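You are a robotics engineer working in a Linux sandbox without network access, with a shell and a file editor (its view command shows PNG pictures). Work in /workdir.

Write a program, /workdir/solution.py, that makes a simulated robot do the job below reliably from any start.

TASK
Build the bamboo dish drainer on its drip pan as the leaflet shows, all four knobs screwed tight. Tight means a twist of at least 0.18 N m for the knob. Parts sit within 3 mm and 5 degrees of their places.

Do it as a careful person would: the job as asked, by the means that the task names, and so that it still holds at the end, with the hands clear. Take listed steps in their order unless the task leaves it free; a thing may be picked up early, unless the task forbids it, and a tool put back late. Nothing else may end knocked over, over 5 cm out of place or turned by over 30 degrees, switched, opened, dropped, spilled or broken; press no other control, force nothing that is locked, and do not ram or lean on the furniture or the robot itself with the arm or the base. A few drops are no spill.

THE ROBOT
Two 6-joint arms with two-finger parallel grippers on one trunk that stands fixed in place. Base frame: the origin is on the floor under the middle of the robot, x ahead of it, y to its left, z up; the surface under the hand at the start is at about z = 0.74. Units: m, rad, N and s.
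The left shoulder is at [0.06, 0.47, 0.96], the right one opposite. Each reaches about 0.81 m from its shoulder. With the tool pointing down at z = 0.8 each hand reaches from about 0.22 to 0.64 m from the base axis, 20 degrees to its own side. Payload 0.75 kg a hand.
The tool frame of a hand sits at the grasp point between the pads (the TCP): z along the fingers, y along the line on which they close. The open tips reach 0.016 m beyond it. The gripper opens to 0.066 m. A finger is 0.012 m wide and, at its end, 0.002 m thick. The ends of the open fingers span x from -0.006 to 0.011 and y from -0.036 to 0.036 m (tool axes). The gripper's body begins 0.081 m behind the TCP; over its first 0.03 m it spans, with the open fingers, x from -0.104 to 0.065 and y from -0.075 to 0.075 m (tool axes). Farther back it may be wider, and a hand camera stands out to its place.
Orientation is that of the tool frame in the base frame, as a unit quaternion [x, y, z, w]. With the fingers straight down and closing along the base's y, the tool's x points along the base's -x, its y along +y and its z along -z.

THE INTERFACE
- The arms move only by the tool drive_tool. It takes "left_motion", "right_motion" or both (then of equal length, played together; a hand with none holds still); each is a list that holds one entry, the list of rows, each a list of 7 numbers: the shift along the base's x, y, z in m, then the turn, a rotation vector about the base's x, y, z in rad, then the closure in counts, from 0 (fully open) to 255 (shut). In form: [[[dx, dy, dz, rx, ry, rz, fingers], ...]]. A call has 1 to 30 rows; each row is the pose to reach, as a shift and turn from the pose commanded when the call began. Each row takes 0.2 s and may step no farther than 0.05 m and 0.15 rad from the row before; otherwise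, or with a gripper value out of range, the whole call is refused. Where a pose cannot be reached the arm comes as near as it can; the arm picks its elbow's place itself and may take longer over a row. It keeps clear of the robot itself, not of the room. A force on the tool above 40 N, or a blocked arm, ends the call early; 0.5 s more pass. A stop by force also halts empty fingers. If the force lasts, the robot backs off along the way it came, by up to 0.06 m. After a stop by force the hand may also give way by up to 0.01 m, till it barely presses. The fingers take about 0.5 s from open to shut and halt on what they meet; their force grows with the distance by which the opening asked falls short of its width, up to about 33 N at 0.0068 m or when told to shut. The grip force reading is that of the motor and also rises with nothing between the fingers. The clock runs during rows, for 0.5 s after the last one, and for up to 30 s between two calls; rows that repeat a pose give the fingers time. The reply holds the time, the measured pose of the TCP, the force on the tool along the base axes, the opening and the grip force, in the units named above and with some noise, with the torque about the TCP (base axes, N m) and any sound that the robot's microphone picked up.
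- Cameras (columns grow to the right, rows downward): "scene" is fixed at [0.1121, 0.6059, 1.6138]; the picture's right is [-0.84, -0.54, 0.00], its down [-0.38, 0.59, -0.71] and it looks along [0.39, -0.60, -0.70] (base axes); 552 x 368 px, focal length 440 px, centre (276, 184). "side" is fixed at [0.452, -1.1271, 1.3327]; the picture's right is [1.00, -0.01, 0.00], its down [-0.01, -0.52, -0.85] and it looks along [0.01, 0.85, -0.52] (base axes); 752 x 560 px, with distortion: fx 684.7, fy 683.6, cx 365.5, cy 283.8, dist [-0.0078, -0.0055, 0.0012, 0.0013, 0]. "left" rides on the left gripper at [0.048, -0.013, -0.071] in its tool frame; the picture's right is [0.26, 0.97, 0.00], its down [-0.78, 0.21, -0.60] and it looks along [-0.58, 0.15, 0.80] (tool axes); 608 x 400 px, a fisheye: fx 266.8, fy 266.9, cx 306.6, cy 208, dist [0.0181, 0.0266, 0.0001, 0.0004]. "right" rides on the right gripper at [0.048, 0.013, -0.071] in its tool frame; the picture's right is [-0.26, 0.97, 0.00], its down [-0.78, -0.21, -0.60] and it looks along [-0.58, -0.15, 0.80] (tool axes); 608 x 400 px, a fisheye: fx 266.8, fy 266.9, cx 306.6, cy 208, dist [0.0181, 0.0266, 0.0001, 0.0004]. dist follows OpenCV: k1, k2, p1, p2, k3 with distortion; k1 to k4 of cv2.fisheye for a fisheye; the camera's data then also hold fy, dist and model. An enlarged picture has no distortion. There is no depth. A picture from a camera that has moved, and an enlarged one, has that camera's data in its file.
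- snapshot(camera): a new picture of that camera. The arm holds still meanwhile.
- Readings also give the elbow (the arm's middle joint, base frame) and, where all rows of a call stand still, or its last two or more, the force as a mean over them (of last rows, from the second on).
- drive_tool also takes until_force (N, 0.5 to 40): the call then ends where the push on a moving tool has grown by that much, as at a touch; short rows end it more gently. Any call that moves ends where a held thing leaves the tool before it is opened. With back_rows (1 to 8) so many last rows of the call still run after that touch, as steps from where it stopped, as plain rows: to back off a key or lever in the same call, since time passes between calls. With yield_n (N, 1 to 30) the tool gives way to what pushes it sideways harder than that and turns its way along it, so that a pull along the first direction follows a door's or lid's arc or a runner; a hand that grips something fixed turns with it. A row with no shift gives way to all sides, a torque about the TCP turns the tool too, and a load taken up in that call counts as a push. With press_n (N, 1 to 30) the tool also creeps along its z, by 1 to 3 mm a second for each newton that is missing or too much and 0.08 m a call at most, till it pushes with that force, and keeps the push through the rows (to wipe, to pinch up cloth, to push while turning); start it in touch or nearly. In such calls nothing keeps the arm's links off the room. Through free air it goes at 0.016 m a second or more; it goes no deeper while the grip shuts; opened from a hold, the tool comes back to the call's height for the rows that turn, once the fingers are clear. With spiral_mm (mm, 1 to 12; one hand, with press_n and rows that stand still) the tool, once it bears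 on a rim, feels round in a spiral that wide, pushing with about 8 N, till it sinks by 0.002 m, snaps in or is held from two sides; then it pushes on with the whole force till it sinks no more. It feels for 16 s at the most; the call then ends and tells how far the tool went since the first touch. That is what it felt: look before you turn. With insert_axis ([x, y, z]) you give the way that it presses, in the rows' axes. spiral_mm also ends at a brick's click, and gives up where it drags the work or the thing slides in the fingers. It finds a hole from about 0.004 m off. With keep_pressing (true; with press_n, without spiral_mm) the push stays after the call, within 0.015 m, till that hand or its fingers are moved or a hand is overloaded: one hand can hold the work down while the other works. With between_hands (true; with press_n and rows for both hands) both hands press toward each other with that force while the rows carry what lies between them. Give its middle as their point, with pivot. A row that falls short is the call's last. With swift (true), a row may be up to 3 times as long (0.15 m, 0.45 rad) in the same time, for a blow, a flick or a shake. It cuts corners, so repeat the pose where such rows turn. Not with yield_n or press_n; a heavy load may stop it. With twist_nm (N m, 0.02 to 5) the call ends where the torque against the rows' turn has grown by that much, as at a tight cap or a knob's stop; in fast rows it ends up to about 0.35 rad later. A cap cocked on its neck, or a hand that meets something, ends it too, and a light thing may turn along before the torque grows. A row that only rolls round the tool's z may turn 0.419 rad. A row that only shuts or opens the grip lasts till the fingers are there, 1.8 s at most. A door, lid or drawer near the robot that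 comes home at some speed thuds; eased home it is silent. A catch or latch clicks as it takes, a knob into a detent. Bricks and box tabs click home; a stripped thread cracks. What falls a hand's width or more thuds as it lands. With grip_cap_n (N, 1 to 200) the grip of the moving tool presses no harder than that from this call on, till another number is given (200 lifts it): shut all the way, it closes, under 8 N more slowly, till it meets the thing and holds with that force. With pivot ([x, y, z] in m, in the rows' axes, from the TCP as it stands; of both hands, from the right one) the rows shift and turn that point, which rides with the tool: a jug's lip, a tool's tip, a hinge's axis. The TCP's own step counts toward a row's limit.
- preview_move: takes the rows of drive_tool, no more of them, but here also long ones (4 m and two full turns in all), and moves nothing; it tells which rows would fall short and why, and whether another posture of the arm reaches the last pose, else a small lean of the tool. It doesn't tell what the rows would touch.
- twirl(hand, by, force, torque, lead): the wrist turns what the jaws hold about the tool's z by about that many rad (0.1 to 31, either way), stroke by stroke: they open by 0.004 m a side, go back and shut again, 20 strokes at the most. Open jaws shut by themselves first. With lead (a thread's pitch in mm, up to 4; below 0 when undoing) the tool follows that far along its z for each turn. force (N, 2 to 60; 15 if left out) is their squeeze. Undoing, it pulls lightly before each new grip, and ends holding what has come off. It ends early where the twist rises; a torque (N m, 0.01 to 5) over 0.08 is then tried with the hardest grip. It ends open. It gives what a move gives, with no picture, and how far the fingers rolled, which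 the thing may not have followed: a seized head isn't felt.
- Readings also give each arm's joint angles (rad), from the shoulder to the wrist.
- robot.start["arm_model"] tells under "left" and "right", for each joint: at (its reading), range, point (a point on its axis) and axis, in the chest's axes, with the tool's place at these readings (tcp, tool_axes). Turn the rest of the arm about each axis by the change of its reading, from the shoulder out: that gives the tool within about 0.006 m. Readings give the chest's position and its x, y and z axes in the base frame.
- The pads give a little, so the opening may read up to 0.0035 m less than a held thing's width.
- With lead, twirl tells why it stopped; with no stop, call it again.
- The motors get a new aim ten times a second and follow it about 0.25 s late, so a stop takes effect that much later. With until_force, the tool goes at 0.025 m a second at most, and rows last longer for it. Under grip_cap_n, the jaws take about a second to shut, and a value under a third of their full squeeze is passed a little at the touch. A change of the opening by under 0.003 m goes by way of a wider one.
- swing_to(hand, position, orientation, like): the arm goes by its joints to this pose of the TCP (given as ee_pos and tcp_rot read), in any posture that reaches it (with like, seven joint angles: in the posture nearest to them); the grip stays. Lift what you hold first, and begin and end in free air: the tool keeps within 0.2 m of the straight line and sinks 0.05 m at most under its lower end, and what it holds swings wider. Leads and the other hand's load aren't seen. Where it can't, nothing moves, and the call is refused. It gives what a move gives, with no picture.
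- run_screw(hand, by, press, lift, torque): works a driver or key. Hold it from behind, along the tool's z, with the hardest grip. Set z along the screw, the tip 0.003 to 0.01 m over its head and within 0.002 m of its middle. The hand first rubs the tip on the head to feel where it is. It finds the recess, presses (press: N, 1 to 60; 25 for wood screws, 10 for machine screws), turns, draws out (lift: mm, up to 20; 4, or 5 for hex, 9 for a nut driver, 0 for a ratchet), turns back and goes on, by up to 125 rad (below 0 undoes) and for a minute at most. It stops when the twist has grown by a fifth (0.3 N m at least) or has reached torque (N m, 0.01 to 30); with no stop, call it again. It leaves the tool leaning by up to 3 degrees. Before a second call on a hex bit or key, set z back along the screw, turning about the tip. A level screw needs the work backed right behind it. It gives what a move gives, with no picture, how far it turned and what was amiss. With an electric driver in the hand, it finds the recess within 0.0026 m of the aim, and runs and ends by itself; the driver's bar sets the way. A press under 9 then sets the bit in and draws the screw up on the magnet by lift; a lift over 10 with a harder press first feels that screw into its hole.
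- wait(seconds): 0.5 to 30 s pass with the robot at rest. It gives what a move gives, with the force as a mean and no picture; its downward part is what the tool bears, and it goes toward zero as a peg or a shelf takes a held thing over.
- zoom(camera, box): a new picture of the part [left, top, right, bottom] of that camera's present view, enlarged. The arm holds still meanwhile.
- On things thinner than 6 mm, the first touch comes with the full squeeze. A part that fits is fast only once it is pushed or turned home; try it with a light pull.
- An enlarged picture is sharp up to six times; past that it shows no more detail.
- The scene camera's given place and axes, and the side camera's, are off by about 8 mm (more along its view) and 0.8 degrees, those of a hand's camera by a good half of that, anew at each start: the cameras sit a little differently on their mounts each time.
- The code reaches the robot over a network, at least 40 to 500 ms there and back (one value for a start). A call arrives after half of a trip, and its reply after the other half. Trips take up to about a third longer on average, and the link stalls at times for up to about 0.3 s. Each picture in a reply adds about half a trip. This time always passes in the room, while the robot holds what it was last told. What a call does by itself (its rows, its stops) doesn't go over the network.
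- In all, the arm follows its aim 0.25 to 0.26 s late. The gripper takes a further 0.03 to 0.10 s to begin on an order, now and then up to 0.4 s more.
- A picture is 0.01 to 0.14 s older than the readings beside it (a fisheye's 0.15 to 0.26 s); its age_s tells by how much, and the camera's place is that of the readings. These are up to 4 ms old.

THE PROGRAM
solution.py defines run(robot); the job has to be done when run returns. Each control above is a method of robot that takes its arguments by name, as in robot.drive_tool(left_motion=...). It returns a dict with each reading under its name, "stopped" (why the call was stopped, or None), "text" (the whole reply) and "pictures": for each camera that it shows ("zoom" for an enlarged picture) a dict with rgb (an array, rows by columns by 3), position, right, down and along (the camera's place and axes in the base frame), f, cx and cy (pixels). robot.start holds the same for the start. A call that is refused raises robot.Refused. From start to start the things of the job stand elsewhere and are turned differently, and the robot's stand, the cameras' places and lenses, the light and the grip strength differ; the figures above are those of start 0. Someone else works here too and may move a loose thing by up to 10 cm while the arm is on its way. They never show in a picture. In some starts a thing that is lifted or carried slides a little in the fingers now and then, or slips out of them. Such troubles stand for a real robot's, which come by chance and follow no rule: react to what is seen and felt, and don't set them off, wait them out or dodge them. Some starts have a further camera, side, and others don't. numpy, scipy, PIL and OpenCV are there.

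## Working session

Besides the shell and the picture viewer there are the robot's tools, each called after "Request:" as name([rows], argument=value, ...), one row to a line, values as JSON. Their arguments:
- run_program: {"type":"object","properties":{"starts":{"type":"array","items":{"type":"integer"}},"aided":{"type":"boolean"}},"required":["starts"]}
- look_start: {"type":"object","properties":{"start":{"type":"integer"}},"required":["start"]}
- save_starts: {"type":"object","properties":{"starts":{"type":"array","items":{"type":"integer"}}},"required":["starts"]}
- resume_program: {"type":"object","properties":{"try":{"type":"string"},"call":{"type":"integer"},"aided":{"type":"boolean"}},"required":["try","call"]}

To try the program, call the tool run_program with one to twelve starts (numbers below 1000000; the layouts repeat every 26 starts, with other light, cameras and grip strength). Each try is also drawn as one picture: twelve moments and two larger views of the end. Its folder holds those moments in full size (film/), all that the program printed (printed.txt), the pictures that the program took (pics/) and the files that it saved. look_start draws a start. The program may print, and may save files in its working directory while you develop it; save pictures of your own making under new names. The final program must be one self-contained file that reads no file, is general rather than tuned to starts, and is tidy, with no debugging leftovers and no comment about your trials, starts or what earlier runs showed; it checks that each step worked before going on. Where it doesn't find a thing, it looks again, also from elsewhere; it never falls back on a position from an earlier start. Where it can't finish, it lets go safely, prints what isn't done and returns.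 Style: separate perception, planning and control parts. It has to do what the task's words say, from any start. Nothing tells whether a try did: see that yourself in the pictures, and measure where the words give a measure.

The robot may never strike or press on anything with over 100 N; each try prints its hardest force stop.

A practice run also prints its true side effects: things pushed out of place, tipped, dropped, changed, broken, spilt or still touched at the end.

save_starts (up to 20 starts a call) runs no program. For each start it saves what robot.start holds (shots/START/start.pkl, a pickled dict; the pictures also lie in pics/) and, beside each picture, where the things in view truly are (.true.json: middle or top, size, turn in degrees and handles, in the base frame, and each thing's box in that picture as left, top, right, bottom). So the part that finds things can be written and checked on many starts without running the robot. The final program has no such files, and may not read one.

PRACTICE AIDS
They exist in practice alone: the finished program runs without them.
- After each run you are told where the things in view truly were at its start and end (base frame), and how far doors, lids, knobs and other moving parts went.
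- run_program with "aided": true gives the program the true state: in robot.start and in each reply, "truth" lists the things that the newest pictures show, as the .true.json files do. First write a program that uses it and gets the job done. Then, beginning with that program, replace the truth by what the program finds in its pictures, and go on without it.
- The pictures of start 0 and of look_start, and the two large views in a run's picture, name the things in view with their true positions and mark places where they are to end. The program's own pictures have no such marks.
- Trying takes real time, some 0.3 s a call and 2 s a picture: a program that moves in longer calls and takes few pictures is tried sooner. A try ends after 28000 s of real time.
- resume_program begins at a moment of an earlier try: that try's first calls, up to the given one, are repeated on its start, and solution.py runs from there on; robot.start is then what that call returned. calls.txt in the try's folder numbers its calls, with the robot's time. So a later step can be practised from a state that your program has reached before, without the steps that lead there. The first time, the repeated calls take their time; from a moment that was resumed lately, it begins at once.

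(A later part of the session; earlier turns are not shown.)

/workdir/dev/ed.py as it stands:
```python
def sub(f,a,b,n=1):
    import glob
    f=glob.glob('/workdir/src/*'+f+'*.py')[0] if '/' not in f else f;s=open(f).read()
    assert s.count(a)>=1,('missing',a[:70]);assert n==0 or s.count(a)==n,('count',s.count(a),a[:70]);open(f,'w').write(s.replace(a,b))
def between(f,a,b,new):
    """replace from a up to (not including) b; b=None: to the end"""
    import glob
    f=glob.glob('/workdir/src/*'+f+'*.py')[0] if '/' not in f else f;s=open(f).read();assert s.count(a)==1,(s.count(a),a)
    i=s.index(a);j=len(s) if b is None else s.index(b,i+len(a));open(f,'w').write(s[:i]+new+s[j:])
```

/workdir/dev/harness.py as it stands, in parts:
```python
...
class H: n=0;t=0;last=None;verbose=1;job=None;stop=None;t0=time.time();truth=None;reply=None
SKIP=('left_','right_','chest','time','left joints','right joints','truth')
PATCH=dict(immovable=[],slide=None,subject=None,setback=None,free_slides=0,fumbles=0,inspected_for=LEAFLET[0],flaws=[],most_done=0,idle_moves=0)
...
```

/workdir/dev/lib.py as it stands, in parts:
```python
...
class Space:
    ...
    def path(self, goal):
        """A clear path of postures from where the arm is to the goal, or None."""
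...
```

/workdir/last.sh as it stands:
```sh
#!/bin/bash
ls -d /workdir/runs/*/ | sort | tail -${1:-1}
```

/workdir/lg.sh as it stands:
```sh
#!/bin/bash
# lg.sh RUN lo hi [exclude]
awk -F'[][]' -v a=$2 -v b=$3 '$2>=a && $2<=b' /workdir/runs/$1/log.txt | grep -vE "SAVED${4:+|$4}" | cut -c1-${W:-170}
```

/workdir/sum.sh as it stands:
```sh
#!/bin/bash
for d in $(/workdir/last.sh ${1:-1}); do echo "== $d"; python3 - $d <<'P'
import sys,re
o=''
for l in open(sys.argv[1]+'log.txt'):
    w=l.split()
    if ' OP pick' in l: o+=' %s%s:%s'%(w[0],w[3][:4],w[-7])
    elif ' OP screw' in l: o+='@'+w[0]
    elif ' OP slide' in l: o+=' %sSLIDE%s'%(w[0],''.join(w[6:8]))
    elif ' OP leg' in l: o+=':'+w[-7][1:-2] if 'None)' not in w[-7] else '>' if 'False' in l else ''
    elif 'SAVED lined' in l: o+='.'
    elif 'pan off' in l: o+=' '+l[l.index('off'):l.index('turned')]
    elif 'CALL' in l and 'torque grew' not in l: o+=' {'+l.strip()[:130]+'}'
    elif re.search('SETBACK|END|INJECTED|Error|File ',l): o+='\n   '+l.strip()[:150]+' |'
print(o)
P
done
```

Request:
run_program(starts=[0,7,5,18], aided=true)

```text
start 0: the program ran to its end; ended at 2324 s after 1234 calls; force stops 0; side effects: none; picture: runs/030_start0/film.png
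truly, at the start (base frame, m): drip pan middle [0.656, -0.14, 0.753], turned -90.0 degrees; end frame middle [0.61, -0.385, 0.75], turned -97.0 degrees; end frame middle [0.614, -0.557, 0.75], turned -108.0 degrees; slat middle [0.574, 0.032, 0.748], turned 2.0 degrees; slat middle [0.618, 0.072, 0.748], turned 1.0 degrees; slat middle [0.512, 0.115, 0.748], turned -2.0 degrees; slat middle [0.606, 0.154, 0.748], turned 0.0 degrees; slat middle [0.683, 0.239, 0.748], turned -7.0 degrees; four-peg rail middle [0.732, 0.346, 0.747], turned 166.0 degrees; long peg middle [0.45, -0.345, 0.803], turned -89.0 degrees; long peg middle [0.451, -0.387, 0.803], turned -89.0 degrees; long peg middle [0.451, -0.429, 0.803], turned -89.0 degrees; long peg middle [0.451, -0.471, 0.803], turned -89.0 degrees; three-peg rail middle [0.45, -0.154, 0.747], turned -95.0 degrees; short peg middle [0.408, -0.367, 0.786], turned -89.0 degrees; short peg middle [0.409, -0.409, 0.786], turned -89.0 degrees
truly, at the end (base frame, m): drip pan middle [0.488, 0.054, 0.753], turned -81.0 degrees; end frame middle [0.469, 0.167, 0.8], turned 99.0 degrees; end frame middle [0.506, -0.06, 0.8], turned -81.0 degrees; slat middle [0.458, 0.049, 0.793], turned 99.0 degrees; slat middle [0.428, 0.044, 0.793], turned -81.0 degrees; slat middle [0.488, 0.053, 0.793], turned -81.0 degrees; slat middle [0.547, 0.063, 0.793], turned -81.0 degrees; slat middle [0.517, 0.058, 0.793], turned -81.0 degrees; four-peg rail middle [0.572, 0.066, 0.839], turned 99.0 degrees; long peg middle [0.583, -0.01, 0.889], turned -134.0 degrees; long peg middle [0.576, 0.04, 0.889], turned 7.0 degrees; long peg middle [0.568, 0.092, 0.889], turned 37.0 degrees; long peg middle [0.559, 0.144, 0.889], turned -161.0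 degrees; three-peg rail middle [0.405, 0.04, 0.839], turned -81.0 degrees; short peg middle [0.415, -0.024, 0.872], turned 53.0 degrees; short peg middle [0.394, 0.104, 0.872], turned -125.0 degrees

start 7: the program ran to its end; ended at 1429 s after 762 calls; force stops 1, the hardest at 40 N; side effects: dishrack slat1 on the floor; dishrack slat4 on the floor; picture: runs/030_start7/film.png
truly, at the start (base frame, m): drip pan middle [0.622, -0.098, 0.753], turned -93.0 degrees; end frame middle [0.659, -0.34, 0.75], turned -91.0 degrees; end frame middle [0.676, -0.52, 0.75], turned -81.0 degrees; slat middle [0.595, 0.077, 0.748], turned 1.0 degrees; slat middle [0.584, 0.115, 0.748], turned -1.0 degrees; slat middle [0.685, 0.182, 0.748], turned -10.0 degrees; slat middle [0.705, 0.388, 0.748], turned -168.0 degrees; slat middle [0.6, 0.246, 0.748], turned 0.0 degrees; four-peg rail middle [0.615, 0.299, 0.747], turned 5.0 degrees; long peg middle [0.474, -0.285, 0.803], turned -79.0 degrees; long peg middle [0.482, -0.326, 0.803], turned -79.0 degrees; long peg middle [0.49, -0.367, 0.803], turned -79.0 degrees; long peg middle [0.499, -0.408, 0.803], turned -79.0 degrees; three-peg rail middle [0.458, -0.1, 0.747], turned -90.0 degrees; short peg middle [0.437, -0.313, 0.786], turned -79.0 degrees; short peg middle [0.445, -0.355, 0.786], turned -79.0 degrees
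truly, at the end (base frame, m): drip pan middle [0.46, -0.152, 0.753], turned -78.0 degrees; end frame middle [0.427, -0.313, 0.786], turned 79.0 degrees; end frame middle [0.42, -0.543, 0.779], turned -98.0 degrees; slat middle [0.482, -0.43, 0.792], turned -92.0 degrees; slat middle [0.264, -0.024, 0.043], turned 31.0 degrees; slat middle [0.447, -0.435, 0.796], turned -89.0 degrees; slat middle [0.428, -0.43, 0.783], turned 89.0 degrees; slat middle [0.251, -0.292, 0.006], turned 61.0 degrees; four-peg rail middle [0.5, -0.438, 0.836], turned -93.0 degrees; long peg middle [0.434, -0.397, 0.766], turned -17.0 degrees; long peg middle [0.47, -0.382, 0.804], turned -59.0 degrees; long peg middle [0.485, -0.472, 0.766], turned -7.0 degrees; long peg middle [0.494, -0.449, 0.804], turned -72.0 degrees; three-peg rail middle [0.442, -0.507, 0.805], turned 11.0 degrees; short peg middle [0.414, -0.383, 0.788], turned -25.0 degrees; short peg middle [0.46, -0.425, 0.788], turned -96.0 degrees

start 5: the program ran to its end; ended at 1893 s after 1190 calls; force stops 0; side effects: none; picture: runs/030_start5/film.png
truly, at the start (base frame, m): drip pan middle [0.582, -0.092, 0.753], turned 174.0 degrees; end frame middle [0.588, -0.308, 0.75], turned -92.0 degrees; end frame middle [0.569, -0.495, 0.75], turned -61.0 degrees; slat middle [0.552, 0.101, 0.748], turned 170.0 degrees; slat middle [0.326, -0.051, 0.748], turned -91.0 degrees; slat middle [0.494, 0.161, 0.748], turned 0.0 degrees; slat middle [0.506, 0.205, 0.748], turned 1.0 degrees; slat middle [0.55, 0.246, 0.748], turned 0.0 degrees; four-peg rail middle [0.685, 0.337, 0.747], turned 13.0 degrees; long peg middle [0.415, -0.338, 0.803], turned -88.0 degrees; long peg middle [0.416,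 -0.38, 0.803], turned -88.0 degrees; long peg middle [0.418, -0.422, 0.803], turned -88.0 degrees; long peg middle [0.42, -0.464, 0.803], turned -88.0 degrees; three-peg rail middle [0.374, -0.162, 0.747], turned 85.0 degrees; short peg middle [0.374, -0.36, 0.786], turned -88.0 degrees; short peg middle [0.375, -0.402, 0.786], turned -88.0 degrees
truly, at the end (base frame, m): drip pan middle [0.45, 0.056, 0.753], turned -168.0 degrees; end frame middle [0.337, 0.032, 0.8], turned 12.0 degrees; end frame middle [0.562, 0.08, 0.8], turned 12.0 degrees; slat middle [0.456, 0.027, 0.793], turned 12.0 degrees; slat middle [0.436, 0.114, 0.793], turned 12.0 degrees; slat middle [0.443, 0.085, 0.793], turned 12.0 degrees; slat middle [0.449, 0.056, 0.793], turned 12.0 degrees; slat middle [0.462, -0.002, 0.793], turned 12.0 degrees; four-peg rail middle [0.468, -0.027, 0.839], turned 12.0 degrees; long peg middle [0.493, -0.021, 0.889], turned 33.0 degrees; long peg middle [0.442, -0.032, 0.889], turned 56.0 degrees; long peg middle [0.391, -0.044, 0.889], turned -145.0 degrees; long peg middle [0.544, -0.01, 0.889], turned -100.0 degrees; three-peg rail middle [0.432, 0.138, 0.839], turned -168.0 degrees; short peg middle [0.432, 0.138, 0.872], turned -123.0 degrees; short peg middle [0.368, 0.124, 0.872], turned 77.0 degrees

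start 18: the program ran to its end; ended at 1908 s after 1045 calls; force stops 0; side effects: none; picture: runs/030_start18/film.png
truly, at the start (base frame, m): drip pan middle [0.546, -0.16, 0.753], turned -90.0 degrees; end frame middle [0.584, -0.399, 0.75], turned -90.0 degrees; end frame middle [0.59, -0.568, 0.75], turned -79.0 degrees; slat middle [0.621, 0.029, 0.748], turned -4.0 degrees; slat middle [0.579, 0.072, 0.748], turned -1.0 degrees; slat middle [0.595, 0.114, 0.748], turned 4.0 degrees; slat middle [0.559, 0.163, 0.748], turned 1.0 degrees; slat middle [0.559, 0.211, 0.748], turned -6.0 degrees; four-peg rail middle [0.69, 0.317, 0.747], turned -7.0 degrees; long peg middle [0.441, -0.427, 0.803], turned -98.0 degrees; long peg middle [0.436, -0.468, 0.803], turned -98.0 degrees; long peg middle [0.43, -0.51, 0.803], turned -98.0 degrees; long peg middle [0.425, -0.552, 0.803], turned -98.0 degrees; three-peg rail middle [0.408, -0.15, 0.747], turned -90.0 degrees; short peg middle [0.397, -0.442, 0.786], turned -98.0 degrees; short peg middle [0.391, -0.484, 0.786], turned -98.0 degrees
truly, at the end (base frame, m): drip pan middle [0.39, -0.025, 0.753], turned -97.0 degrees; end frame middle [0.404, 0.09, 0.8], turned 83.0 degrees; end frame middle [0.376, -0.139, 0.8], turned 83.0 degrees; slat middle [0.36, -0.021, 0.793], turned 83.0 degrees; slat middle [0.419, -0.028, 0.793], turned -97.0 degrees; slat middle [0.331, -0.017, 0.793], turned 83.0 degrees; slat middle [0.449, -0.031, 0.793], turned 83.0 degrees; slat middle [0.39, -0.024, 0.793], turned -97.0 degrees; four-peg rail middle [0.474, -0.035, 0.839], turned -98.0 degrees; long peg middle [0.464, -0.112, 0.889], turned -164.0 degrees; long peg middle [0.485, 0.043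, 0.889], turned -142.0 degrees; long peg middle [0.477, -0.009, 0.889], turned 39.0 degrees; long peg middle [0.471, -0.061, 0.889], turned 60.0 degrees; three-peg rail middle [0.306, -0.014, 0.839], turned 82.0 degrees; short peg middle [0.297, -0.079, 0.872], turned 83.0 degrees; short peg middle [0.306, -0.014, 0.872], turned 173.0 degrees
```

```bash
cd /workdir; ./sum.sh 4
```

```text
== /workdir/runs/030_start0/
 [34]knob:R0/0 [53]thre:R0/0 [68]knob:R0/0
   [83] SETBACK a three-peg rail is not where it was | [92]slat:L32/36 [106]SLIDE('R2/24','(0.46,-0.15,-89)') off [2.3 -4.1 0.0 0.0 -0.0 -11.6]  [122]end:R85/45.. [168]end:R15/90> [181]end:R85/45. [213]slat:L62/36.
   [237] SETBACK the slat can't go in as it now sits in the fingers |:R2/24. [269]slat:L88/36... [325]slat:L62/24:R32/24. [367]slat:L32/36:R32/24. [411]slat:L32/36:R32/24. [454]thre:R0/0. [484]four:L58/24:R33/36 {[492] CALL drive_tool stopped in row 5 (left hand): the held thing left the tool; the commanded pose is now the measured one ['sto}
   [492] SETBACK the left arm was stopped: stopped in row 5 (left hand): the held thing left the tool; the commanded pose is now the measured one | [502]four:L58/24:R62/24..... [607]knob:R0/0.@[639] [685]knob:R0/0.@[715] [760]knob:L2/36> [775]knob:R0/0.@[806] [859]knob:L0/0 [873]SLIDE('R80/0','(0.49,0.04,-74)') off [8.8 -5.2 -0.0 -0.2 0.0 -70.8]  [889]SLIDE('L80/0','(0.48,0.06,-80)') off [1.5 -2.0 -0.0 -0.1 0.0 -3.6]  [903]knob:L0/0.@[930] [997]long:R0/45. [1024]long:R0/55. [1056]long:R1/65. [1085]long:R2/45> [1099]long:R2/90:L2/15. [1141]shor:R3/15. [1166]shor:R3/30. [1197]shor:R3/30.
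   [1234] END The drainer is built and its four knobs are tight. t 2323 real 2300 cpu 148 |
== /workdir/runs/030_start18/
 [34]knob:R0/0 [49]knob:R0/0 [63]thre:R0/0 [78]slat:L2/24 [94]slat:L32/24 [111]slat:L62/36 [128]SLIDE('R112/20','(0.41,-0.00,-89)') off [1.2 0.3 0.0 -0.0 -0.0 5.6]  [143]end:R85/45. [176]end:R15/90> [189]end:R85/45. [225]slat:L0/0. [258]slat:L2/12. [283]slat:L2/12. [315]slat:L2/12. [345]slat:L0/0> [363]slat:L2/24. [394]thre:R0/0. [423]four:L28/24. [462]knob:L0/0.@[491] [546]knob:R0/0.@[572] [611]knob:L0/0.@[637]
   [647] SETBACK the drip pan is not where it was |@[652] [709]SLIDE('L81/12','(0.41,-0.02,-89)') off [-0.2 -4.8 -0.0 -0.0 -0.1 11.2]  [725]knob:R0/0.@[753]
   [796] SETBACK a knob hasn't come tight |@[796] [825]long:R0/0. [853]long:R2/15. [885]long:R3/30. [912]long:R3/30. [947]shor:R0/0. [974]shor:R0/0. [1008]shor:R2/15.
   [1045] END The drainer is built and its four knobs are tight. t 1907 real 1880 cpu 137 |
== /workdir/runs/030_start5/
 [34]thre:R0/0 [49]slat:L2/12 [63]SLIDE('R137/12','(0.43,-0.11,178)') off [-0.1 -2.3 -0.0 0.0 0.0 -10.3]  [79]end:R85/45. [111]end:R85/52. [148]slat:L32/24. [179]slat:L32/36. [208]slat:L88/36.. [252]slat:L32/24:R32/36
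   [275] SETBACK the slat can't go in as it now sits in the fingers |> [285]slat:R0/0. [313]slat:L32/24:R32/36. [354]thre:R2/12.. [406]four:L2/24:R31/90.
   [454] SETBACK the drip pan is not where it was | {[456] CALL drive_tool None ['heard: thud']} [465]knob:L0/45
   [467] SETBACK the knob doesn't look as it should | [476]knob:L0/0.@[500]
   [537] SETBACK a knob is not where it was |@[545] [560]knob:L0/0> [575]knob:R0/0.@[601]
   [653] SETBACK a knob hasn't come tight |@[653] [668]knob:L2/18> [682]knob:R0/0.@[713] [752]SLIDE('R38/24','(0.44,0.07,-169)') off [2.7 -4.2 -0.0 -0.4 -0.0 21.5]  [768]knob:L0/0...@[823] [879]long:R2/15. [908]long:R3/15. [937]long:R3/30. [967]long:R0/45. [997]shor:R3/45....
   [1057] SETBACK the short peg doesn't go in |.. [1099]shor:R0/45. [1132]shor:R3/45> [1145]shor:R3/90:L0/0.
   [1190] END The drainer is built and its four knobs are tight. t 1893 real 2096 cpu 167 |
== /workdir/runs/030_start7/
 [34]knob:R0/0 [51]thre:R0/0 [65]slat:L2/24 [79]slat:L32/24 [94]SLIDE('R27/12','(0.46,-0.06,-89)') off [-0.7 -4.6 0.0 -0.0 -0.2 -34.5]  [107]end:R85/52. [144]end:R12/90 {[151] CALL drive_tool stopped in row 3 (right hand): the force on the tool passed its limit at 40 N (the readings are from after t}
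   [151] SETBACK the right arm was stopped: stopped in row 3 (right hand): the force on the tool passed its limit at 40 N (the readings are from after th | {[152] CALL drive_tool None ['stops so far: 1, the hardest at 40 N']} [152]end:R12/90 {[153] CALL drive_tool None ['stops so far: 1, the hardest at 40 N']}
   [154] SETBACK the end frame has moved | [154]end:R42/90 {[155] CALL drive_tool None ['stops so far: 1, the hardest at 40 N']} {[157] CALL drive_tool None ['stops so far: 1, the hardest at 40 N']} {[158] CALL drive_tool None ['stops so far: 1, the hardest at 40 N']} {[159] CALL drive_tool None ['stops so far: 1, the hardest at 40 N']} {[160] CALL drive_tool None ['stops so far: 1, the hardest at 40 N']} {[161] CALL drive_tool None ['stops so far: 1, the hardest at 40 N']} {[162] CALL drive_tool None ['stops so far: 1, the hardest at 40 N']} {[163] CALL drive_tool None ['stops so far: 1, the hardest at 40 N']}:L85/45 {[164] CALL drive_tool None ['stops so far: 1, the hardest at 40 N']} {[165] CALL drive_tool None ['stops so far: 1, the hardest at 40 N']} {[166] CALL drive_tool None ['stops so far: 1, the hardest at 40 N']} {[167] CALL drive_tool None ['stops so far: 1, the hardest at 40 N']} {[170] CALL drive_tool None ['stops so far: 1, the hardest at 40 N']} {[171] CALL drive_tool None ['stops so far: 1, the hardest at 40 N']} {[172] CALL drive_tool None ['stops so far: 1, the hardest at 40 N']} {[173] CALL drive_tool None ['stops so far: 1, the hardest at 40 N']} {[174] CALL drive_tool None ['stops so far: 1, the hardest at 40 N']} {[175] CALL drive_tool None ['stops so far: 1, the hardest at 40 N']} {[178] CALL drive_tool None ['stops so far: 1, the hardest at 40 N']} {[179] CALL drive_tool None ['stops so far: 1, the hardest at 40 N']}. {[182] CALL drive_tool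 None ['stops so far: 1, the hardest at 40 N']} {[183] CALL drive_tool None ['stops so far: 1, the hardest at 40 N']} {[184] CALL drive_tool None ['stops so far: 1, the hardest at 40 N']} {[185] CALL drive_tool None ['stops so far: 1, the hardest at 40 N']} {[186] CALL drive_tool None ['stops so far: 1, the hardest at 40 N']} {[187] CALL drive_tool None ['stops so far: 1, the hardest at 40 N']} {[188] CALL drive_tool None ['stops so far: 1, the hardest at 40 N']} {[189] CALL drive_tool None ['stops so far: 1, the hardest at 40 N']} {[190] CALL drive_tool None ['stops so far: 1, the hardest at 40 N']} {[191] CALL drive_tool None ['stops so far: 1, the hardest at 40 N']} {[192] CALL drive_tool None ['stops so far: 1, the hardest at 40 N']} {[195] CALL drive_tool None ['stops so far: 1, the hardest at 40 N']} {[196] CALL drive_tool None ['stops so far: 1, the hardest at 40 N']} {[199] CALL drive_tool None ['stops so far: 1, the hardest at 40 N']} {[200] CALL drive_tool None ['stops so far: 1, the hardest at 40 N']} [202]slat:L32/12 {[203] CALL drive_tool None ['stops so far: 1, the hardest at 40 N']} {[205] CALL drive_tool None ['stops so far: 1, the hardest at 40 N']} {[206] CALL drive_tool None ['stops so far: 1, the hardest at 40 N']} {[207] CALL drive_tool None ['stops so far: 1, the hardest at 40 N']} {[208] CALL drive_tool None ['stops so far: 1, the hardest at 40 N']} {[209] CALL drive_tool None ['stops so far: 1, the hardest at 40 N']} {[210] CALL drive_tool None ['stops so far: 1, the hardest at 40 N']} {[211] CALL drive_tool None ['stops so far: 1, the hardest at 40 N']} {[214] CALL drive_tool None ['stops so far: 1, the hardest at 40 N']} {[215] CALL drive_tool None ['stops so far: 1, the hardest at 40 N']}. {[218] CALL drive_tool None ['stops so far: 1, the hardest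 at 40 N']} {[219] CALL drive_tool None ['stops so far: 1, the hardest at 40 N']} {[220] CALL drive_tool None ['stops so far: 1, the hardest at 40 N']} {[221] CALL drive_tool None ['stops so far: 1, the hardest at 40 N']} {[222] CALL drive_tool None ['stops so far: 1, the hardest at 40 N']} {[223] CALL drive_tool None ['stops so far: 1, the hardest at 40 N']} {[226] CALL drive_tool None ['stops so far: 1, the hardest at 40 N']} {[227] CALL drive_tool None ['stops so far: 1, the hardest at 40 N']} [229]slat:L2/24 {[230] CALL drive_tool None ['stops so far: 1, the hardest at 40 N']} {[232] CALL drive_tool None ['stops so far: 1, the hardest at 40 N']} {[233] CALL drive_tool None ['stops so far: 1, the hardest at 40 N']} {[234] CALL drive_tool None ['stops so far: 1, the hardest at 40 N']} {[235] CALL drive_tool None ['stops so far: 1, the hardest at 40 N']} {[236] CALL drive_tool None ['stops so far: 1, the hardest at 40 N']} {[237] CALL drive_tool None ['stops so far: 1, the hardest at 40 N']} {[238] CALL drive_tool None ['stops so far: 1, the hardest at 40 N']} {[239] CALL drive_tool None ['stops so far: 1, the hardest at 40 N']} {[240] CALL drive_tool None ['stops so far: 1, the hardest at 40 N']} {[243] CALL drive_tool None ['stops so far: 1, the hardest at 40 N']} {[244] CALL drive_tool None ['stops so far: 1, the hardest at 40 N']}. {[247] CALL drive_tool None ['stops so far: 1, the hardest at 40 N']} {[248] CALL drive_tool None ['stops so far: 1, the hardest at 40 N']} {[249] CALL drive_tool None ['stops so far: 1, the hardest at 40 N']} {[250] CALL drive_tool None ['stops so far: 1, the hardest at 40 N']} {[251] CALL drive_tool None ['stops so far: 1, the hardest at 40 N']} {[252] CALL drive_tool None ['stops so far: 1, the hardest at 40 N']} {[253] CALL drive_tool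 None ['stops so far: 1, the hardest at 40 N']} {[256] CALL drive_tool None ['stops so far: 1, the hardest at 40 N']} {[257] CALL drive_tool None ['stops so far: 1, the hardest at 40 N']} [259]slat:L32/24 {[260] CALL drive_tool None ['stops so far: 1, the hardest at 40 N']} {[261] CALL drive_tool None ['stops so far: 1, the hardest at 40 N']} {[263] CALL drive_tool None ['stops so far: 1, the hardest at 40 N']} {[264] CALL drive_tool None ['stops so far: 1, the hardest at 40 N']} {[265] CALL drive_tool None ['stops so far: 1, the hardest at 40 N']} {[266] CALL drive_tool None ['stops so far: 1, the hardest at 40 N']} {[267] CALL drive_tool None ['stops so far: 1, the hardest at 40 N']} {[268] CALL drive_tool None ['stops so far: 1, the hardest at 40 N']} {[269] CALL drive_tool None ['stops so far: 1, the hardest at 40 N']} {[270] CALL drive_tool None ['stops so far: 1, the hardest at 40 N']} {[271] CALL drive_tool None ['stops so far: 1, the hardest at 40 N']} {[274] CALL drive_tool None ['stops so far: 1, the hardest at 40 N']} {[275] CALL drive_tool None ['stops so far: 1, the hardest at 40 N']}. {[278] CALL drive_tool None ['stops so far: 1, the hardest at 40 N']} {[279] CALL drive_tool None ['stops so far: 1, the hardest at 40 N']} {[280] CALL drive_tool None ['stops so far: 1, the hardest at 40 N']} {[281] CALL drive_tool None ['stops so far: 1, the hardest at 40 N']} {[282] CALL drive_tool None ['stops so far: 1, the hardest at 40 N']} {[283] CALL drive_tool None ['stops so far: 1, the hardest at 40 N']} {[284] CALL drive_tool None ['stops so far: 1, the hardest at 40 N']} {[287] CALL drive_tool None ['stops so far: 1, the hardest at 40 N']} {[288] CALL drive_tool None ['stops so far: 1, the hardest at 40 N']} [290]slat:L62/24 {[291] CALL drive_tool None ['stops so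 far: 1, the hardest at 40 N']} {[292] CALL drive_tool None ['stops so far: 1, the hardest at 40 N']} {[294] CALL drive_tool None ['stops so far: 1, the hardest at 40 N']} {[295] CALL drive_tool None ['stops so far: 1, the hardest at 40 N']} {[296] CALL drive_tool None ['stops so far: 1, the hardest at 40 N']} {[297] CALL drive_tool None ['stops so far: 1, the hardest at 40 N']} {[298] CALL drive_tool None ['stops so far: 1, the hardest at 40 N']} {[299] CALL drive_tool None ['stops so far: 1, the hardest at 40 N']} {[300] CALL drive_tool None ['stops so far: 1, the hardest at 40 N']} {[303] CALL drive_tool None ['stops so far: 1, the hardest at 40 N']} {[304] CALL drive_tool None ['stops so far: 1, the hardest at 40 N']}. {[307] CALL drive_tool None ['stops so far: 1, the hardest at 40 N']} {[308] CALL drive_tool None ['stops so far: 1, the hardest at 40 N']} {[309] CALL drive_tool None ['stops so far: 1, the hardest at 40 N']} {[310] CALL drive_tool None ['stops so far: 1, the hardest at 40 N']} {[311] CALL drive_tool None ['stops so far: 1, the hardest at 40 N']} {[312] CALL drive_tool None ['stops so far: 1, the hardest at 40 N']} {[313] CALL drive_tool None ['stops so far: 1, the hardest at 40 N']} {[314] CALL drive_tool None ['stops so far: 1, the hardest at 40 N']} {[315] CALL drive_tool None ['stops so far: 1, the hardest at 40 N']} {[318] CALL drive_tool None ['stops so far: 1, the hardest at 40 N']} {[319] CALL drive_tool None ['stops so far: 1, the hardest at 40 N']} [321]slat:L62/24 {[322] CALL drive_tool None ['stops so far: 1, the hardest at 40 N']} {[323] CALL drive_tool None ['stops so far: 1, the hardest at 40 N']} {[325] CALL drive_tool None ['stops so far: 1, the hardest at 40 N']} {[326] CALL drive_tool None ['stops so far: 1, the hardest at 40 N']} {[327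] CALL drive_tool None ['stops so far: 1, the hardest at 40 N']} {[328] CALL drive_tool None ['stops so far: 1, the hardest at 40 N']} {[329] CALL drive_tool None ['stops so far: 1, the hardest at 40 N']} {[330] CALL drive_tool None ['stops so far: 1, the hardest at 40 N']} {[331] CALL drive_tool None ['stops so far: 1, the hardest at 40 N']} {[332] CALL drive_tool None ['stops so far: 1, the hardest at 40 N']}:R32/24 {[333] CALL drive_tool None ['stops so far: 1, the hardest at 40 N']} {[334] CALL drive_tool None ['stops so far: 1, the hardest at 40 N']} {[335] CALL drive_tool None ['stops so far: 1, the hardest at 40 N']} {[336] CALL drive_tool None ['stops so far: 1, the hardest at 40 N']} {[339] CALL drive_tool None ['stops so far: 1, the hardest at 40 N']} {[340] CALL drive_tool None ['stops so far: 1, the hardest at 40 N']} {[341] CALL drive_tool None ['stops so far: 1, the hardest at 40 N']} {[342] CALL drive_tool None ['stops so far: 1, the hardest at 40 N']} {[343] CALL drive_tool None ['stops so far: 1, the hardest at 40 N']} {[344] CALL drive_tool None ['stops so far: 1, the hardest at 40 N']} {[345] CALL drive_tool None ['stops so far: 1, the hardest at 40 N']} {[348] CALL drive_tool None ['stops so far: 1, the hardest at 40 N']} {[349] CALL drive_tool None ['stops so far: 1, the hardest at 40 N']}. {[352] CALL drive_tool None ['stops so far: 1, the hardest at 40 N']} {[353] CALL drive_tool None ['stops so far: 1, the hardest at 40 N']} {[354] CALL drive_tool None ['stops so far: 1, the hardest at 40 N']} {[355] CALL drive_tool None ['stops so far: 1, the hardest at 40 N']} {[356] CALL drive_tool None ['stops so far: 1, the hardest at 40 N']} {[357] CALL drive_tool None ['stops so far: 1, the hardest at 40 N']} {[358] CALL drive_tool None ['stops so far: 1, the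 hardest at 40 N']} {[361] CALL drive_tool None ['stops so far: 1, the hardest at 40 N']} {[362] CALL drive_tool None ['stops so far: 1, the hardest at 40 N']} {[365] CALL drive_tool None ['stops so far: 1, the hardest at 40 N']} {[366] CALL drive_tool None ['stops so far: 1, the hardest at 40 N']} [368]thre:R0/0 {[369] CALL drive_tool None ['stops so far: 1, the hardest at 40 N']} {[371] CALL drive_tool None ['stops so far: 1, the hardest at 40 N']} {[372] CALL drive_tool None ['stops so far: 1, the hardest at 40 N']} {[373] CALL drive_tool None ['stops so far: 1, the hardest at 40 N']} {[374] CALL drive_tool None ['stops so far: 1, the hardest at 40 N']} {[375] CALL drive_tool None ['stops so far: 1, the hardest at 40 N']} {[376] CALL drive_tool None ['stops so far: 1, the hardest at 40 N']} {[377] CALL drive_tool None ['stops so far: 1, the hardest at 40 N']} {[378] CALL drive_tool None ['stops so far: 1, the hardest at 40 N']} {[379] CALL drive_tool None ['stops so far: 1, the hardest at 40 N']} {[380] CALL drive_tool None ['stops so far: 1, the hardest at 40 N']} {[383] CALL drive_tool None ['stops so far: 1, the hardest at 40 N']} {[384] CALL drive_tool None ['stops so far: 1, the hardest at 40 N']}. {[387] CALL drive_tool None ['stops so far: 1, the hardest at 40 N']} {[388] CALL drive_tool None ['stops so far: 1, the hardest at 40 N']} {[389] CALL drive_tool None ['stops so far: 1, the hardest at 40 N']} {[390] CALL drive_tool None ['stops so far: 1, the hardest at 40 N']} {[391] CALL drive_tool None ['stops so far: 1, the hardest at 40 N']} {[392] CALL drive_tool None ['stops so far: 1, the hardest at 40 N']} {[393] CALL drive_tool None ['stops so far: 1, the hardest at 40 N']} {[396] CALL drive_tool None ['stops so far: 1, the hardest at 40 N']} {[397] CALL drive_tool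 None ['stops so far: 1, the hardest at 40 N']} [399]four:L93/36 {[400] CALL drive_tool None ['stops so far: 1, the hardest at 40 N']} {[402] CALL drive_tool None ['stops so far: 1, the hardest at 40 N']} {[403] CALL drive_tool None ['stops so far: 1, the hardest at 40 N']} {[404] CALL drive_tool None ['stops so far: 1, the hardest at 40 N']} {[405] CALL drive_tool None ['stops so far: 1, the hardest at 40 N']} {[406] CALL drive_tool None ['stops so far: 1, the hardest at 40 N']} {[407] CALL drive_tool stopped in row 1 (left hand): the held thing left the tool; the commanded pose is now the measured one ['sto}
< truncated 773 characters >he hardest at 40 N']} {[422] CALL drive_tool None ['stops so far: 1, the hardest at 40 N']} {[423] CALL drive_tool None ['stops so far: 1, the hardest at 40 N']} {[424] CALL drive_tool None ['stops so far: 1, the hardest at 40 N']}:R33/36 {[425] CALL drive_tool None ['stops so far: 1, the hardest at 40 N']} {[426] CALL drive_tool None ['stops so far: 1, the hardest at 40 N']} {[427] CALL drive_tool None ['stops so far: 1, the hardest at 40 N']} {[430] CALL drive_tool None ['stops so far: 1, the hardest at 40 N']} {[431] CALL drive_tool None ['stops so far: 1, the hardest at 40 N']} {[432] CALL drive_tool None ['stops so far: 1, the hardest at 40 N']} {[433] CALL drive_tool None ['stops so far: 1, the hardest at 40 N']} {[434] CALL drive_tool None ['stops so far: 1, the hardest at 40 N']} {[435] CALL drive_tool None ['stops so far: 1, the hardest at 40 N']} {[438] CALL drive_tool None ['stops so far: 1, the hardest at 40 N']} {[439] CALL drive_tool None ['stops so far: 1, the hardest at 40 N']}. {[442] CALL drive_tool None ['stops so far: 1, the hardest at 40 N']} {[443] CALL drive_tool None ['stops so far: 1, the hardest at 40 N']} {[444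] CALL drive_tool None ['stops so far: 1, the hardest at 40 N']} {[445] CALL drive_tool None ['stops so far: 1, the hardest at 40 N']} {[446] CALL drive_tool None ['stops so far: 1, the hardest at 40 N']} {[447] CALL drive_tool None ['stops so far: 1, the hardest at 40 N']} {[448] CALL drive_tool None ['stops so far: 1, the hardest at 40 N']} {[449] CALL drive_tool None ['stops so far: 1, the hardest at 40 N']} {[450] CALL drive_tool None ['stops so far: 1, the hardest at 40 N']} {[453] CALL drive_tool None ['stops so far: 1, the hardest at 40 N']} {[454] CALL drive_tool None ['stops so far: 1, the hardest at 40 N']} {[457] CALL drive_tool None ['stops so far: 1, the hardest at 40 N']} {[458] CALL drive_tool None ['stops so far: 1, the hardest at 40 N']} [460]knob:R0/0 {[461] CALL drive_tool None ['stops so far: 1, the hardest at 40 N']} {[463] CALL drive_tool None ['stops so far: 1, the hardest at 40 N']} {[464] CALL drive_tool None ['stops so far: 1, the hardest at 40 N']} {[465] CALL drive_tool None ['stops so far: 1, the hardest at 40 N']} {[466] CALL drive_tool None ['stops so far: 1, the hardest at 40 N']} {[467] CALL drive_tool None ['stops so far: 1, the hardest at 40 N']} {[468] CALL drive_tool None ['stops so far: 1, the hardest at 40 N']} {[469] CALL drive_tool None ['stops so far: 1, the hardest at 40 N']} {[472] CALL drive_tool None ['stops so far: 1, the hardest at 40 N']} {[473] CALL drive_tool None ['stops so far: 1, the hardest at 40 N']} {[474] CALL drive_tool None ['stops so far: 1, the hardest at 40 N']}. {[477] CALL drive_tool None ['stops so far: 1, the hardest at 40 N']} {[478] CALL drive_tool None ['stops so far: 1, the hardest at 40 N']} {[479] CALL drive_tool None ['stops so far: 1, the hardest at 40 N']} {[480] CALL drive_tool None ['stops so far: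 1, the hardest at 40 N']} {[483] CALL drive_tool None ['stops so far: 1, the hardest at 40 N']} {[484] CALL drive_tool None ['stops so far: 1, the hardest at 40 N']}
   [486] SETBACK the drip pan is not where it was | {[487] CALL drive_tool None ['stops so far: 1, the hardest at 40 N']} {[488] CALL drive_tool None ['stops so far: 1, the hardest at 40 N']} {[489] CALL drive_tool None ['stops so far: 1, the hardest at 40 N']} {[490] CALL drive_tool None ['stops so far: 1, the hardest at 40 N']} {[492] CALL drive_tool None ['stops so far: 1, the hardest at 40 N']} {[494] CALL drive_tool None ['stops so far: 1, the hardest at 40 N']} {[496] CALL drive_tool None ['stops so far: 1, the hardest at 40 N']} {[498] CALL drive_tool None ['stops so far: 1, the hardest at 40 N']} {[500] CALL drive_tool None ['stops so far: 1, the hardest at 40 N']} {[502] CALL drive_tool None ['stops so far: 1, the hardest at 40 N']} {[504] CALL drive_tool None ['stops so far: 1, the hardest at 40 N']} {[506] CALL drive_tool None ['stops so far: 1, the hardest at 40 N']} {[508] CALL drive_tool None ['stops so far: 1, the hardest at 40 N']} {[510] CALL drive_tool None ['stops so far: 1, the hardest at 40 N']} {[512] CALL drive_tool None ['stops so far: 1, the hardest at 40 N']} {[514] CALL drive_tool None ['stops so far: 1, the hardest at 40 N']} {[516] CALL drive_tool None ['stops so far: 1, the hardest at 40 N']} {[518] CALL drive_tool None ['stops so far: 1, the hardest at 40 N']} {[521] CALL drive_tool None ['stops so far: 1, the hardest at 40 N']} {[523] CALL drive_tool None ['stops so far: 1, the hardest at 40 N']} {[525] CALL drive_tool None ['stops so far: 1, the hardest at 40 N']} {[527] CALL drive_tool None ['stops so far: 1, the hardest at 40 N']} {[529] CALL drive_tool None ['stops so far: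 1, the hardest at 40 N']} {[532] CALL drive_tool None ['stops so far: 1, the hardest at 40 N']}
   [534] SETBACK some parts are nowhere to be seen | {[535] CALL drive_tool None ['stops so far: 1, the hardest at 40 N']} {[536] CALL drive_tool None ['stops so far: 1, the hardest at 40 N']} {[538] CALL drive_tool None ['stops so far: 1, the hardest at 40 N']} {[540] CALL drive_tool None ['stops so far: 1, the hardest at 40 N']} {[543] CALL drive_tool None ['stops so far: 1, the hardest at 40 N']} {[545] CALL drive_tool None ['stops so far: 1, the hardest at 40 N']} {[548] CALL drive_tool None ['stops so far: 1, the hardest at 40 N']} {[550] CALL drive_tool None ['stops so far: 1, the hardest at 40 N']} {[552] CALL drive_tool None ['stops so far: 1, the hardest at 40 N']} {[554] CALL drive_tool None ['stops so far: 1, the hardest at 40 N']} {[556] CALL drive_tool None ['stops so far: 1, the hardest at 40 N']} {[558] CALL drive_tool None ['stops so far: 1, the hardest at 40 N']} {[560] CALL drive_tool None ['stops so far: 1, the hardest at 40 N']} {[562] CALL drive_tool None ['stops so far: 1, the hardest at 40 N']} {[564] CALL drive_tool None ['stops so far: 1, the hardest at 40 N']} {[566] CALL drive_tool None ['stops so far: 1, the hardest at 40 N']} {[568] CALL drive_tool None ['stops so far: 1, the hardest at 40 N']} {[570] CALL drive_tool None ['stops so far: 1, the hardest at 40 N']} {[573] CALL drive_tool None ['stops so far: 1, the hardest at 40 N']} {[575] CALL drive_tool None ['stops so far: 1, the hardest at 40 N']} {[577] CALL drive_tool None ['stops so far: 1, the hardest at 40 N']} {[579] CALL drive_tool None ['stops so far: 1, the hardest at 40 N']} {[581] CALL drive_tool None ['stops so far: 1, the hardest at 40 N']} {[584] CALL drive_tool None ['stops so far: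 1, the hardest at 40 N']}
   [586] SETBACK some parts are nowhere to be seen | {[587] CALL drive_tool None ['stops so far: 1, the hardest at 40 N']} {[588] CALL drive_tool None ['stops so far: 1, the hardest at 40 N']} {[590] CALL drive_tool None ['stops so far: 1, the hardest at 40 N']} {[592] CALL drive_tool None ['stops so far: 1, the hardest at 40 N']} {[595] CALL drive_tool None ['stops so far: 1, the hardest at 40 N']} {[597] CALL drive_tool None ['stops so far: 1, the hardest at 40 N']} {[600] CALL drive_tool None ['stops so far: 1, the hardest at 40 N']} {[602] CALL drive_tool None ['stops so far: 1, the hardest at 40 N']} {[604] CALL drive_tool None ['stops so far: 1, the hardest at 40 N']} {[606] CALL drive_tool None ['stops so far: 1, the hardest at 40 N']} {[608] CALL drive_tool None ['stops so far: 1, the hardest at 40 N']} {[610] CALL drive_tool None ['stops so far: 1, the hardest at 40 N']} {[613] CALL drive_tool None ['stops so far: 1, the hardest at 40 N']} {[615] CALL drive_tool None ['stops so far: 1, the hardest at 40 N']} {[617] CALL drive_tool None ['heard: thud, thud', 'stops so far: 1, the hardest at 40 N']} {[619] CALL drive_tool None ['stops so far: 1, the hardest at 40 N']} {[621] CALL drive_tool None ['stops so far: 1, the hardest at 40 N']} {[624] CALL drive_tool None ['stops so far: 1, the hardest at 40 N']} {[626] CALL drive_tool None ['stops so far: 1, the hardest at 40 N']} {[628] CALL drive_tool None ['stops so far: 1, the hardest at 40 N']} {[630] CALL drive_tool None ['stops so far: 1, the hardest at 40 N']} {[632] CALL drive_tool None ['stops so far: 1, the hardest at 40 N']} {[635] CALL drive_tool None ['stops so far: 1, the hardest at 40 N']}
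   [637] SETBACK some parts are nowhere to be seen | {[638] CALL drive_tool None ['stops so far: 1, the hardest at 40 N']} {[639] CALL drive_tool None ['stops so far: 1, the hardest at 40 N']} {[641] CALL drive_tool None ['stops so far: 1, the hardest at 40 N']} {[643] CALL drive_tool None ['stops so far: 1, the hardest at 40 N']} {[645] CALL drive_tool None ['stops so far: 1, the hardest at 40 N']} {[647] CALL drive_tool None ['stops so far: 1, the hardest at 40 N']} {[649] CALL drive_tool None ['stops so far: 1, the hardest at 40 N']} {[652] CALL drive_tool None ['stops so far: 1, the hardest at 40 N']} {[654] CALL drive_tool None ['heard: thud', 'stops so far: 1, the hardest at 40 N']} {[656] CALL drive_tool None ['stops so far: 1, the hardest at 40 N']} {[658] CALL drive_tool None ['stops so far: 1, the hardest at 40 N']} {[660] CALL drive_tool None ['stops so far: 1, the hardest at 40 N']} {[662] CALL drive_tool None ['stops so far: 1, the hardest at 40 N']} {[665] CALL drive_tool None ['stops so far: 1, the hardest at 40 N']} {[667] CALL drive_tool None ['stops so far: 1, the hardest at 40 N']} {[669] CALL drive_tool None ['stops so far: 1, the hardest at 40 N']} {[671] CALL drive_tool None ['stops so far: 1, the hardest at 40 N']} {[673] CALL drive_tool None ['stops so far: 1, the hardest at 40 N']} {[676] CALL drive_tool None ['stops so far: 1, the hardest at 40 N']} {[678] CALL drive_tool None ['stops so far: 1, the hardest at 40 N']} {[680] CALL drive_tool None ['stops so far: 1, the hardest at 40 N']} {[682] CALL drive_tool None ['stops so far: 1, the hardest at 40 N']} {[684] CALL drive_tool None ['stops so far: 1, the hardest at 40 N']} {[687] CALL drive_tool None ['stops so far: 1, the hardest at 40 N']}
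   [689] SETBACK some parts are nowhere to be seen | {[690] CALL drive_tool None ['stops so far: 1, the hardest at 40 N']} {[691] CALL drive_tool stopped in row 13 (right hand): the force on the tool changed by as much as was asked; the commanded pose no} {[692] CALL drive_tool None ['stops so far: 1, the hardest at 40 N']} {[693] CALL drive_tool None ['stops so far: 1, the hardest at 40 N']} {[694] CALL drive_tool None ['stops so far: 1, the hardest at 40 N']} {[695] CALL drive_tool None ['stops so far: 1, the hardest at 40 N']} {[697] CALL drive_tool None ['stops so far: 1, the hardest at 40 N']} {[699] CALL drive_tool None ['stops so far: 1, the hardest at 40 N']} {[702] CALL drive_tool None ['stops so far: 1, the hardest at 40 N']} {[704] CALL drive_tool None ['stops so far: 1, the hardest at 40 N']} {[707] CALL drive_tool None ['stops so far: 1, the hardest at 40 N']} {[709] CALL drive_tool None ['stops so far: 1, the hardest at 40 N']} {[711] CALL drive_tool None ['stops so far: 1, the hardest at 40 N']} {[713] CALL drive_tool None ['stops so far: 1, the hardest at 40 N']} {[715] CALL drive_tool None ['stops so far: 1, the hardest at 40 N']} {[717] CALL drive_tool None ['stops so far: 1, the hardest at 40 N']} {[719] CALL drive_tool None ['stops so far: 1, the hardest at 40 N']} {[721] CALL drive_tool None ['stops so far: 1, the hardest at 40 N']} {[722] CALL drive_tool None ['stops so far: 1, the hardest at 40 N']} {[724] CALL drive_tool None ['stops so far: 1, the hardest at 40 N']} {[726] CALL drive_tool None ['stops so far: 1, the hardest at 40 N']} {[727] CALL drive_tool None ['stops so far: 1, the hardest at 40 N']} {[729] CALL drive_tool None ['stops so far: 1, the hardest at 40 N']} {[731] CALL drive_tool None ['stops so far: 1, the hardest at 40 N']} {[733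] CALL drive_tool None ['stops so far: 1, the hardest at 40 N']} {[735] CALL drive_tool None ['stops so far: 1, the hardest at 40 N']} {[736] CALL drive_tool None ['stops so far: 1, the hardest at 40 N']} {[738] CALL drive_tool None ['stops so far: 1, the hardest at 40 N']} {[740] CALL drive_tool None ['stops so far: 1, the hardest at 40 N']} {[741] CALL drive_tool None ['stops so far: 1, the hardest at 40 N']} {[743] CALL drive_tool None ['stops so far: 1, the hardest at 40 N']} {[745] CALL drive_tool None ['stops so far: 1, the hardest at 40 N']} {[746] CALL drive_tool None ['stops so far: 1, the hardest at 40 N']} {[748] CALL drive_tool None ['stops so far: 1, the hardest at 40 N']} {[750] CALL drive_tool None ['stops so far: 1, the hardest at 40 N']} {[752] CALL drive_tool None ['stops so far: 1, the hardest at 40 N']} {[754] CALL drive_tool None ['stops so far: 1, the hardest at 40 N']} {[755] CALL drive_tool None ['stops so far: 1, the hardest at 40 N']} {[757] CALL drive_tool None ['stops so far: 1, the hardest at 40 N']} {[759] CALL drive_tool None ['stops so far: 1, the hardest at 40 N']} {[761] CALL drive_tool None ['stops so far: 1, the hardest at 40 N']}
   [762] SETBACK some parts are nowhere to be seen |
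```

View /workdir/runs/030_start7/film.png

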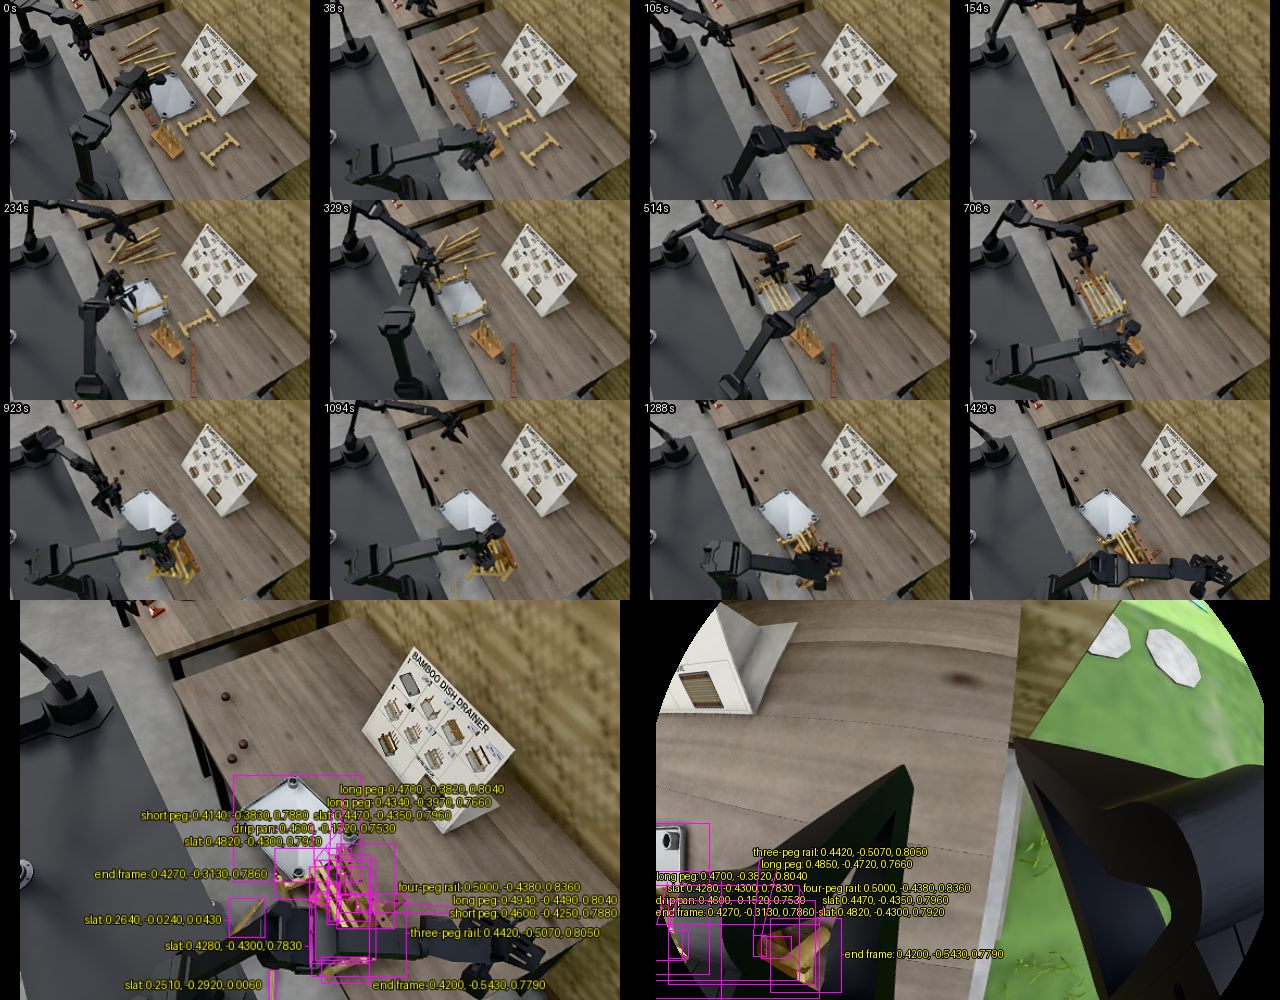

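```bash
cd /workdir; python3 - <<'E'
import sys; sys.path.insert(0,'dev')
from ed import *
sub('/workdir/dev/harness.py',"'right joints','truth')","'right joints','truth','stops so far')")
sub('/workdir/sum.sh',"'torque grew' not in l:","'torque grew' not in l and \"None ['stops so\" not in l:")
E
./lg.sh 030_start7 144 154 "stops so far: 1, the hardest at 40 N'\]$"; ./lg.sh 030_start7 460 492 "stops so"
```

```text
[144]    look pa:204/74 bl:49/98 fr:365/92 fr:29/85 pe:24/97
[144]    seated end frame [0.5 0.7 0.4 0.5 0.4 0.1] [1.4 -0.5]
[144] OP pick end frame (0.66,-0.28,0) R12/90 t 266 real 280 cpu 50
[146]    look ra:23/96 fr:322/93
[151] CALL drive_tool stopped in row 3 (right hand): the force on the tool passed its limit at 40 N (the readings are from after the stop); the commanded pose is now the 
[151] SETBACK the right arm was stopped: stopped in row 3 (right hand): the force on the tool passed its limit at 40 N (the readings are from after the stop); the command
[152] OP pick end frame (0.66,-0.28,0) R12/90 t 277 real 287 cpu 51
[154]     recapture end frame 235/91
[154]    look ra:24/100 fr:236/91
[154] SETBACK the end frame has moved
[154] OP pick end frame (0.65,-0.27,0) R42/90 t 279 real 290 cpu 51
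[460]    look pa:173/60 bl:13/93 ra:362/81 ra:228/93 fr:128/89 fr:148/98 sl:320/86 sl:91/84 sl:315/91 sl:172/93 sl:261/78 kn:33/100 kn:33/100 pe:18/91 pe:14/95
[460]    inspected [1.0 0.5 0.4 0.7 0.4 0.3 0.3 0.6 0.4]
[460] OP pick knob (0.48,-0.47,-172) R0/0 t 750 real 751 cpu 88
[462]    look kn:338/92
[466]    closed 0.0261 0.0278
[467] OP leg knob (0.48,-0.47,-172) ('(0.37,-0.18,-136)', 2, None) t 763 real 759 cpu 88
[471]    look pa:172/55 bl:66/63e38 ra:299/77 fr:148/87 sl:97/100 sl:61/95 sl:42/98 sl:147/92 kn:219/84 pe:60/99 pe:17/87
[471]    sighted: in hand [-0.1 0.1 -0.8 -0.8 3.3 -0.8] doubt 0.29 off [1.4 1.7 35.9]
[476]    look pa:145/58 bl:32/67 ra:234/94 fr:146/61e38 sl:68/86 sl:95/77 sl:20/100 sl:117/84 kn:197/90
[476]    sighted: in hand [0.3 -0.0 0.0 -1.1 23.5 2.5] doubt 0.20 off [-0.6 -2.4 21.1]
[478]    lowered to 15.5 [0.1 0.1 15.5] [4.0 4.2 -0.6]
[479]    lowered to 8 [-0.4 -1.2 7.5] [1.6 1.4 0.6]
[480]    lowered to 3.5 [0.3 0.0 6.6] [0.2 -1.3 7.8]
[482]     recapture knob 177/57
[482]    look pa:152/56 bl:41/72 ra:218/93 fr:121/56e25 sl:81/93 sl:84/80 sl:33/100 sl:131/87 kn:176/58
[482]    sighted: in hand [2.6 0.7 3.8 4.0 -34.8 -16.2] doubt 0.63 off [2.2 3.1 3.0]
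[486]     recapture knob 218/41
[486]     recapture drip pan 981/20
[486]    look pa:178/53 bl:74/91 ra:312/1e2 fr:123/31 sl:119/0e1 sl:100/2e5 sl:45/2e4 sl:132/1e5 kn:218/38e34 pe:25/87 pe:16/95
[486] SETBACK the drip pan is not where it was
```

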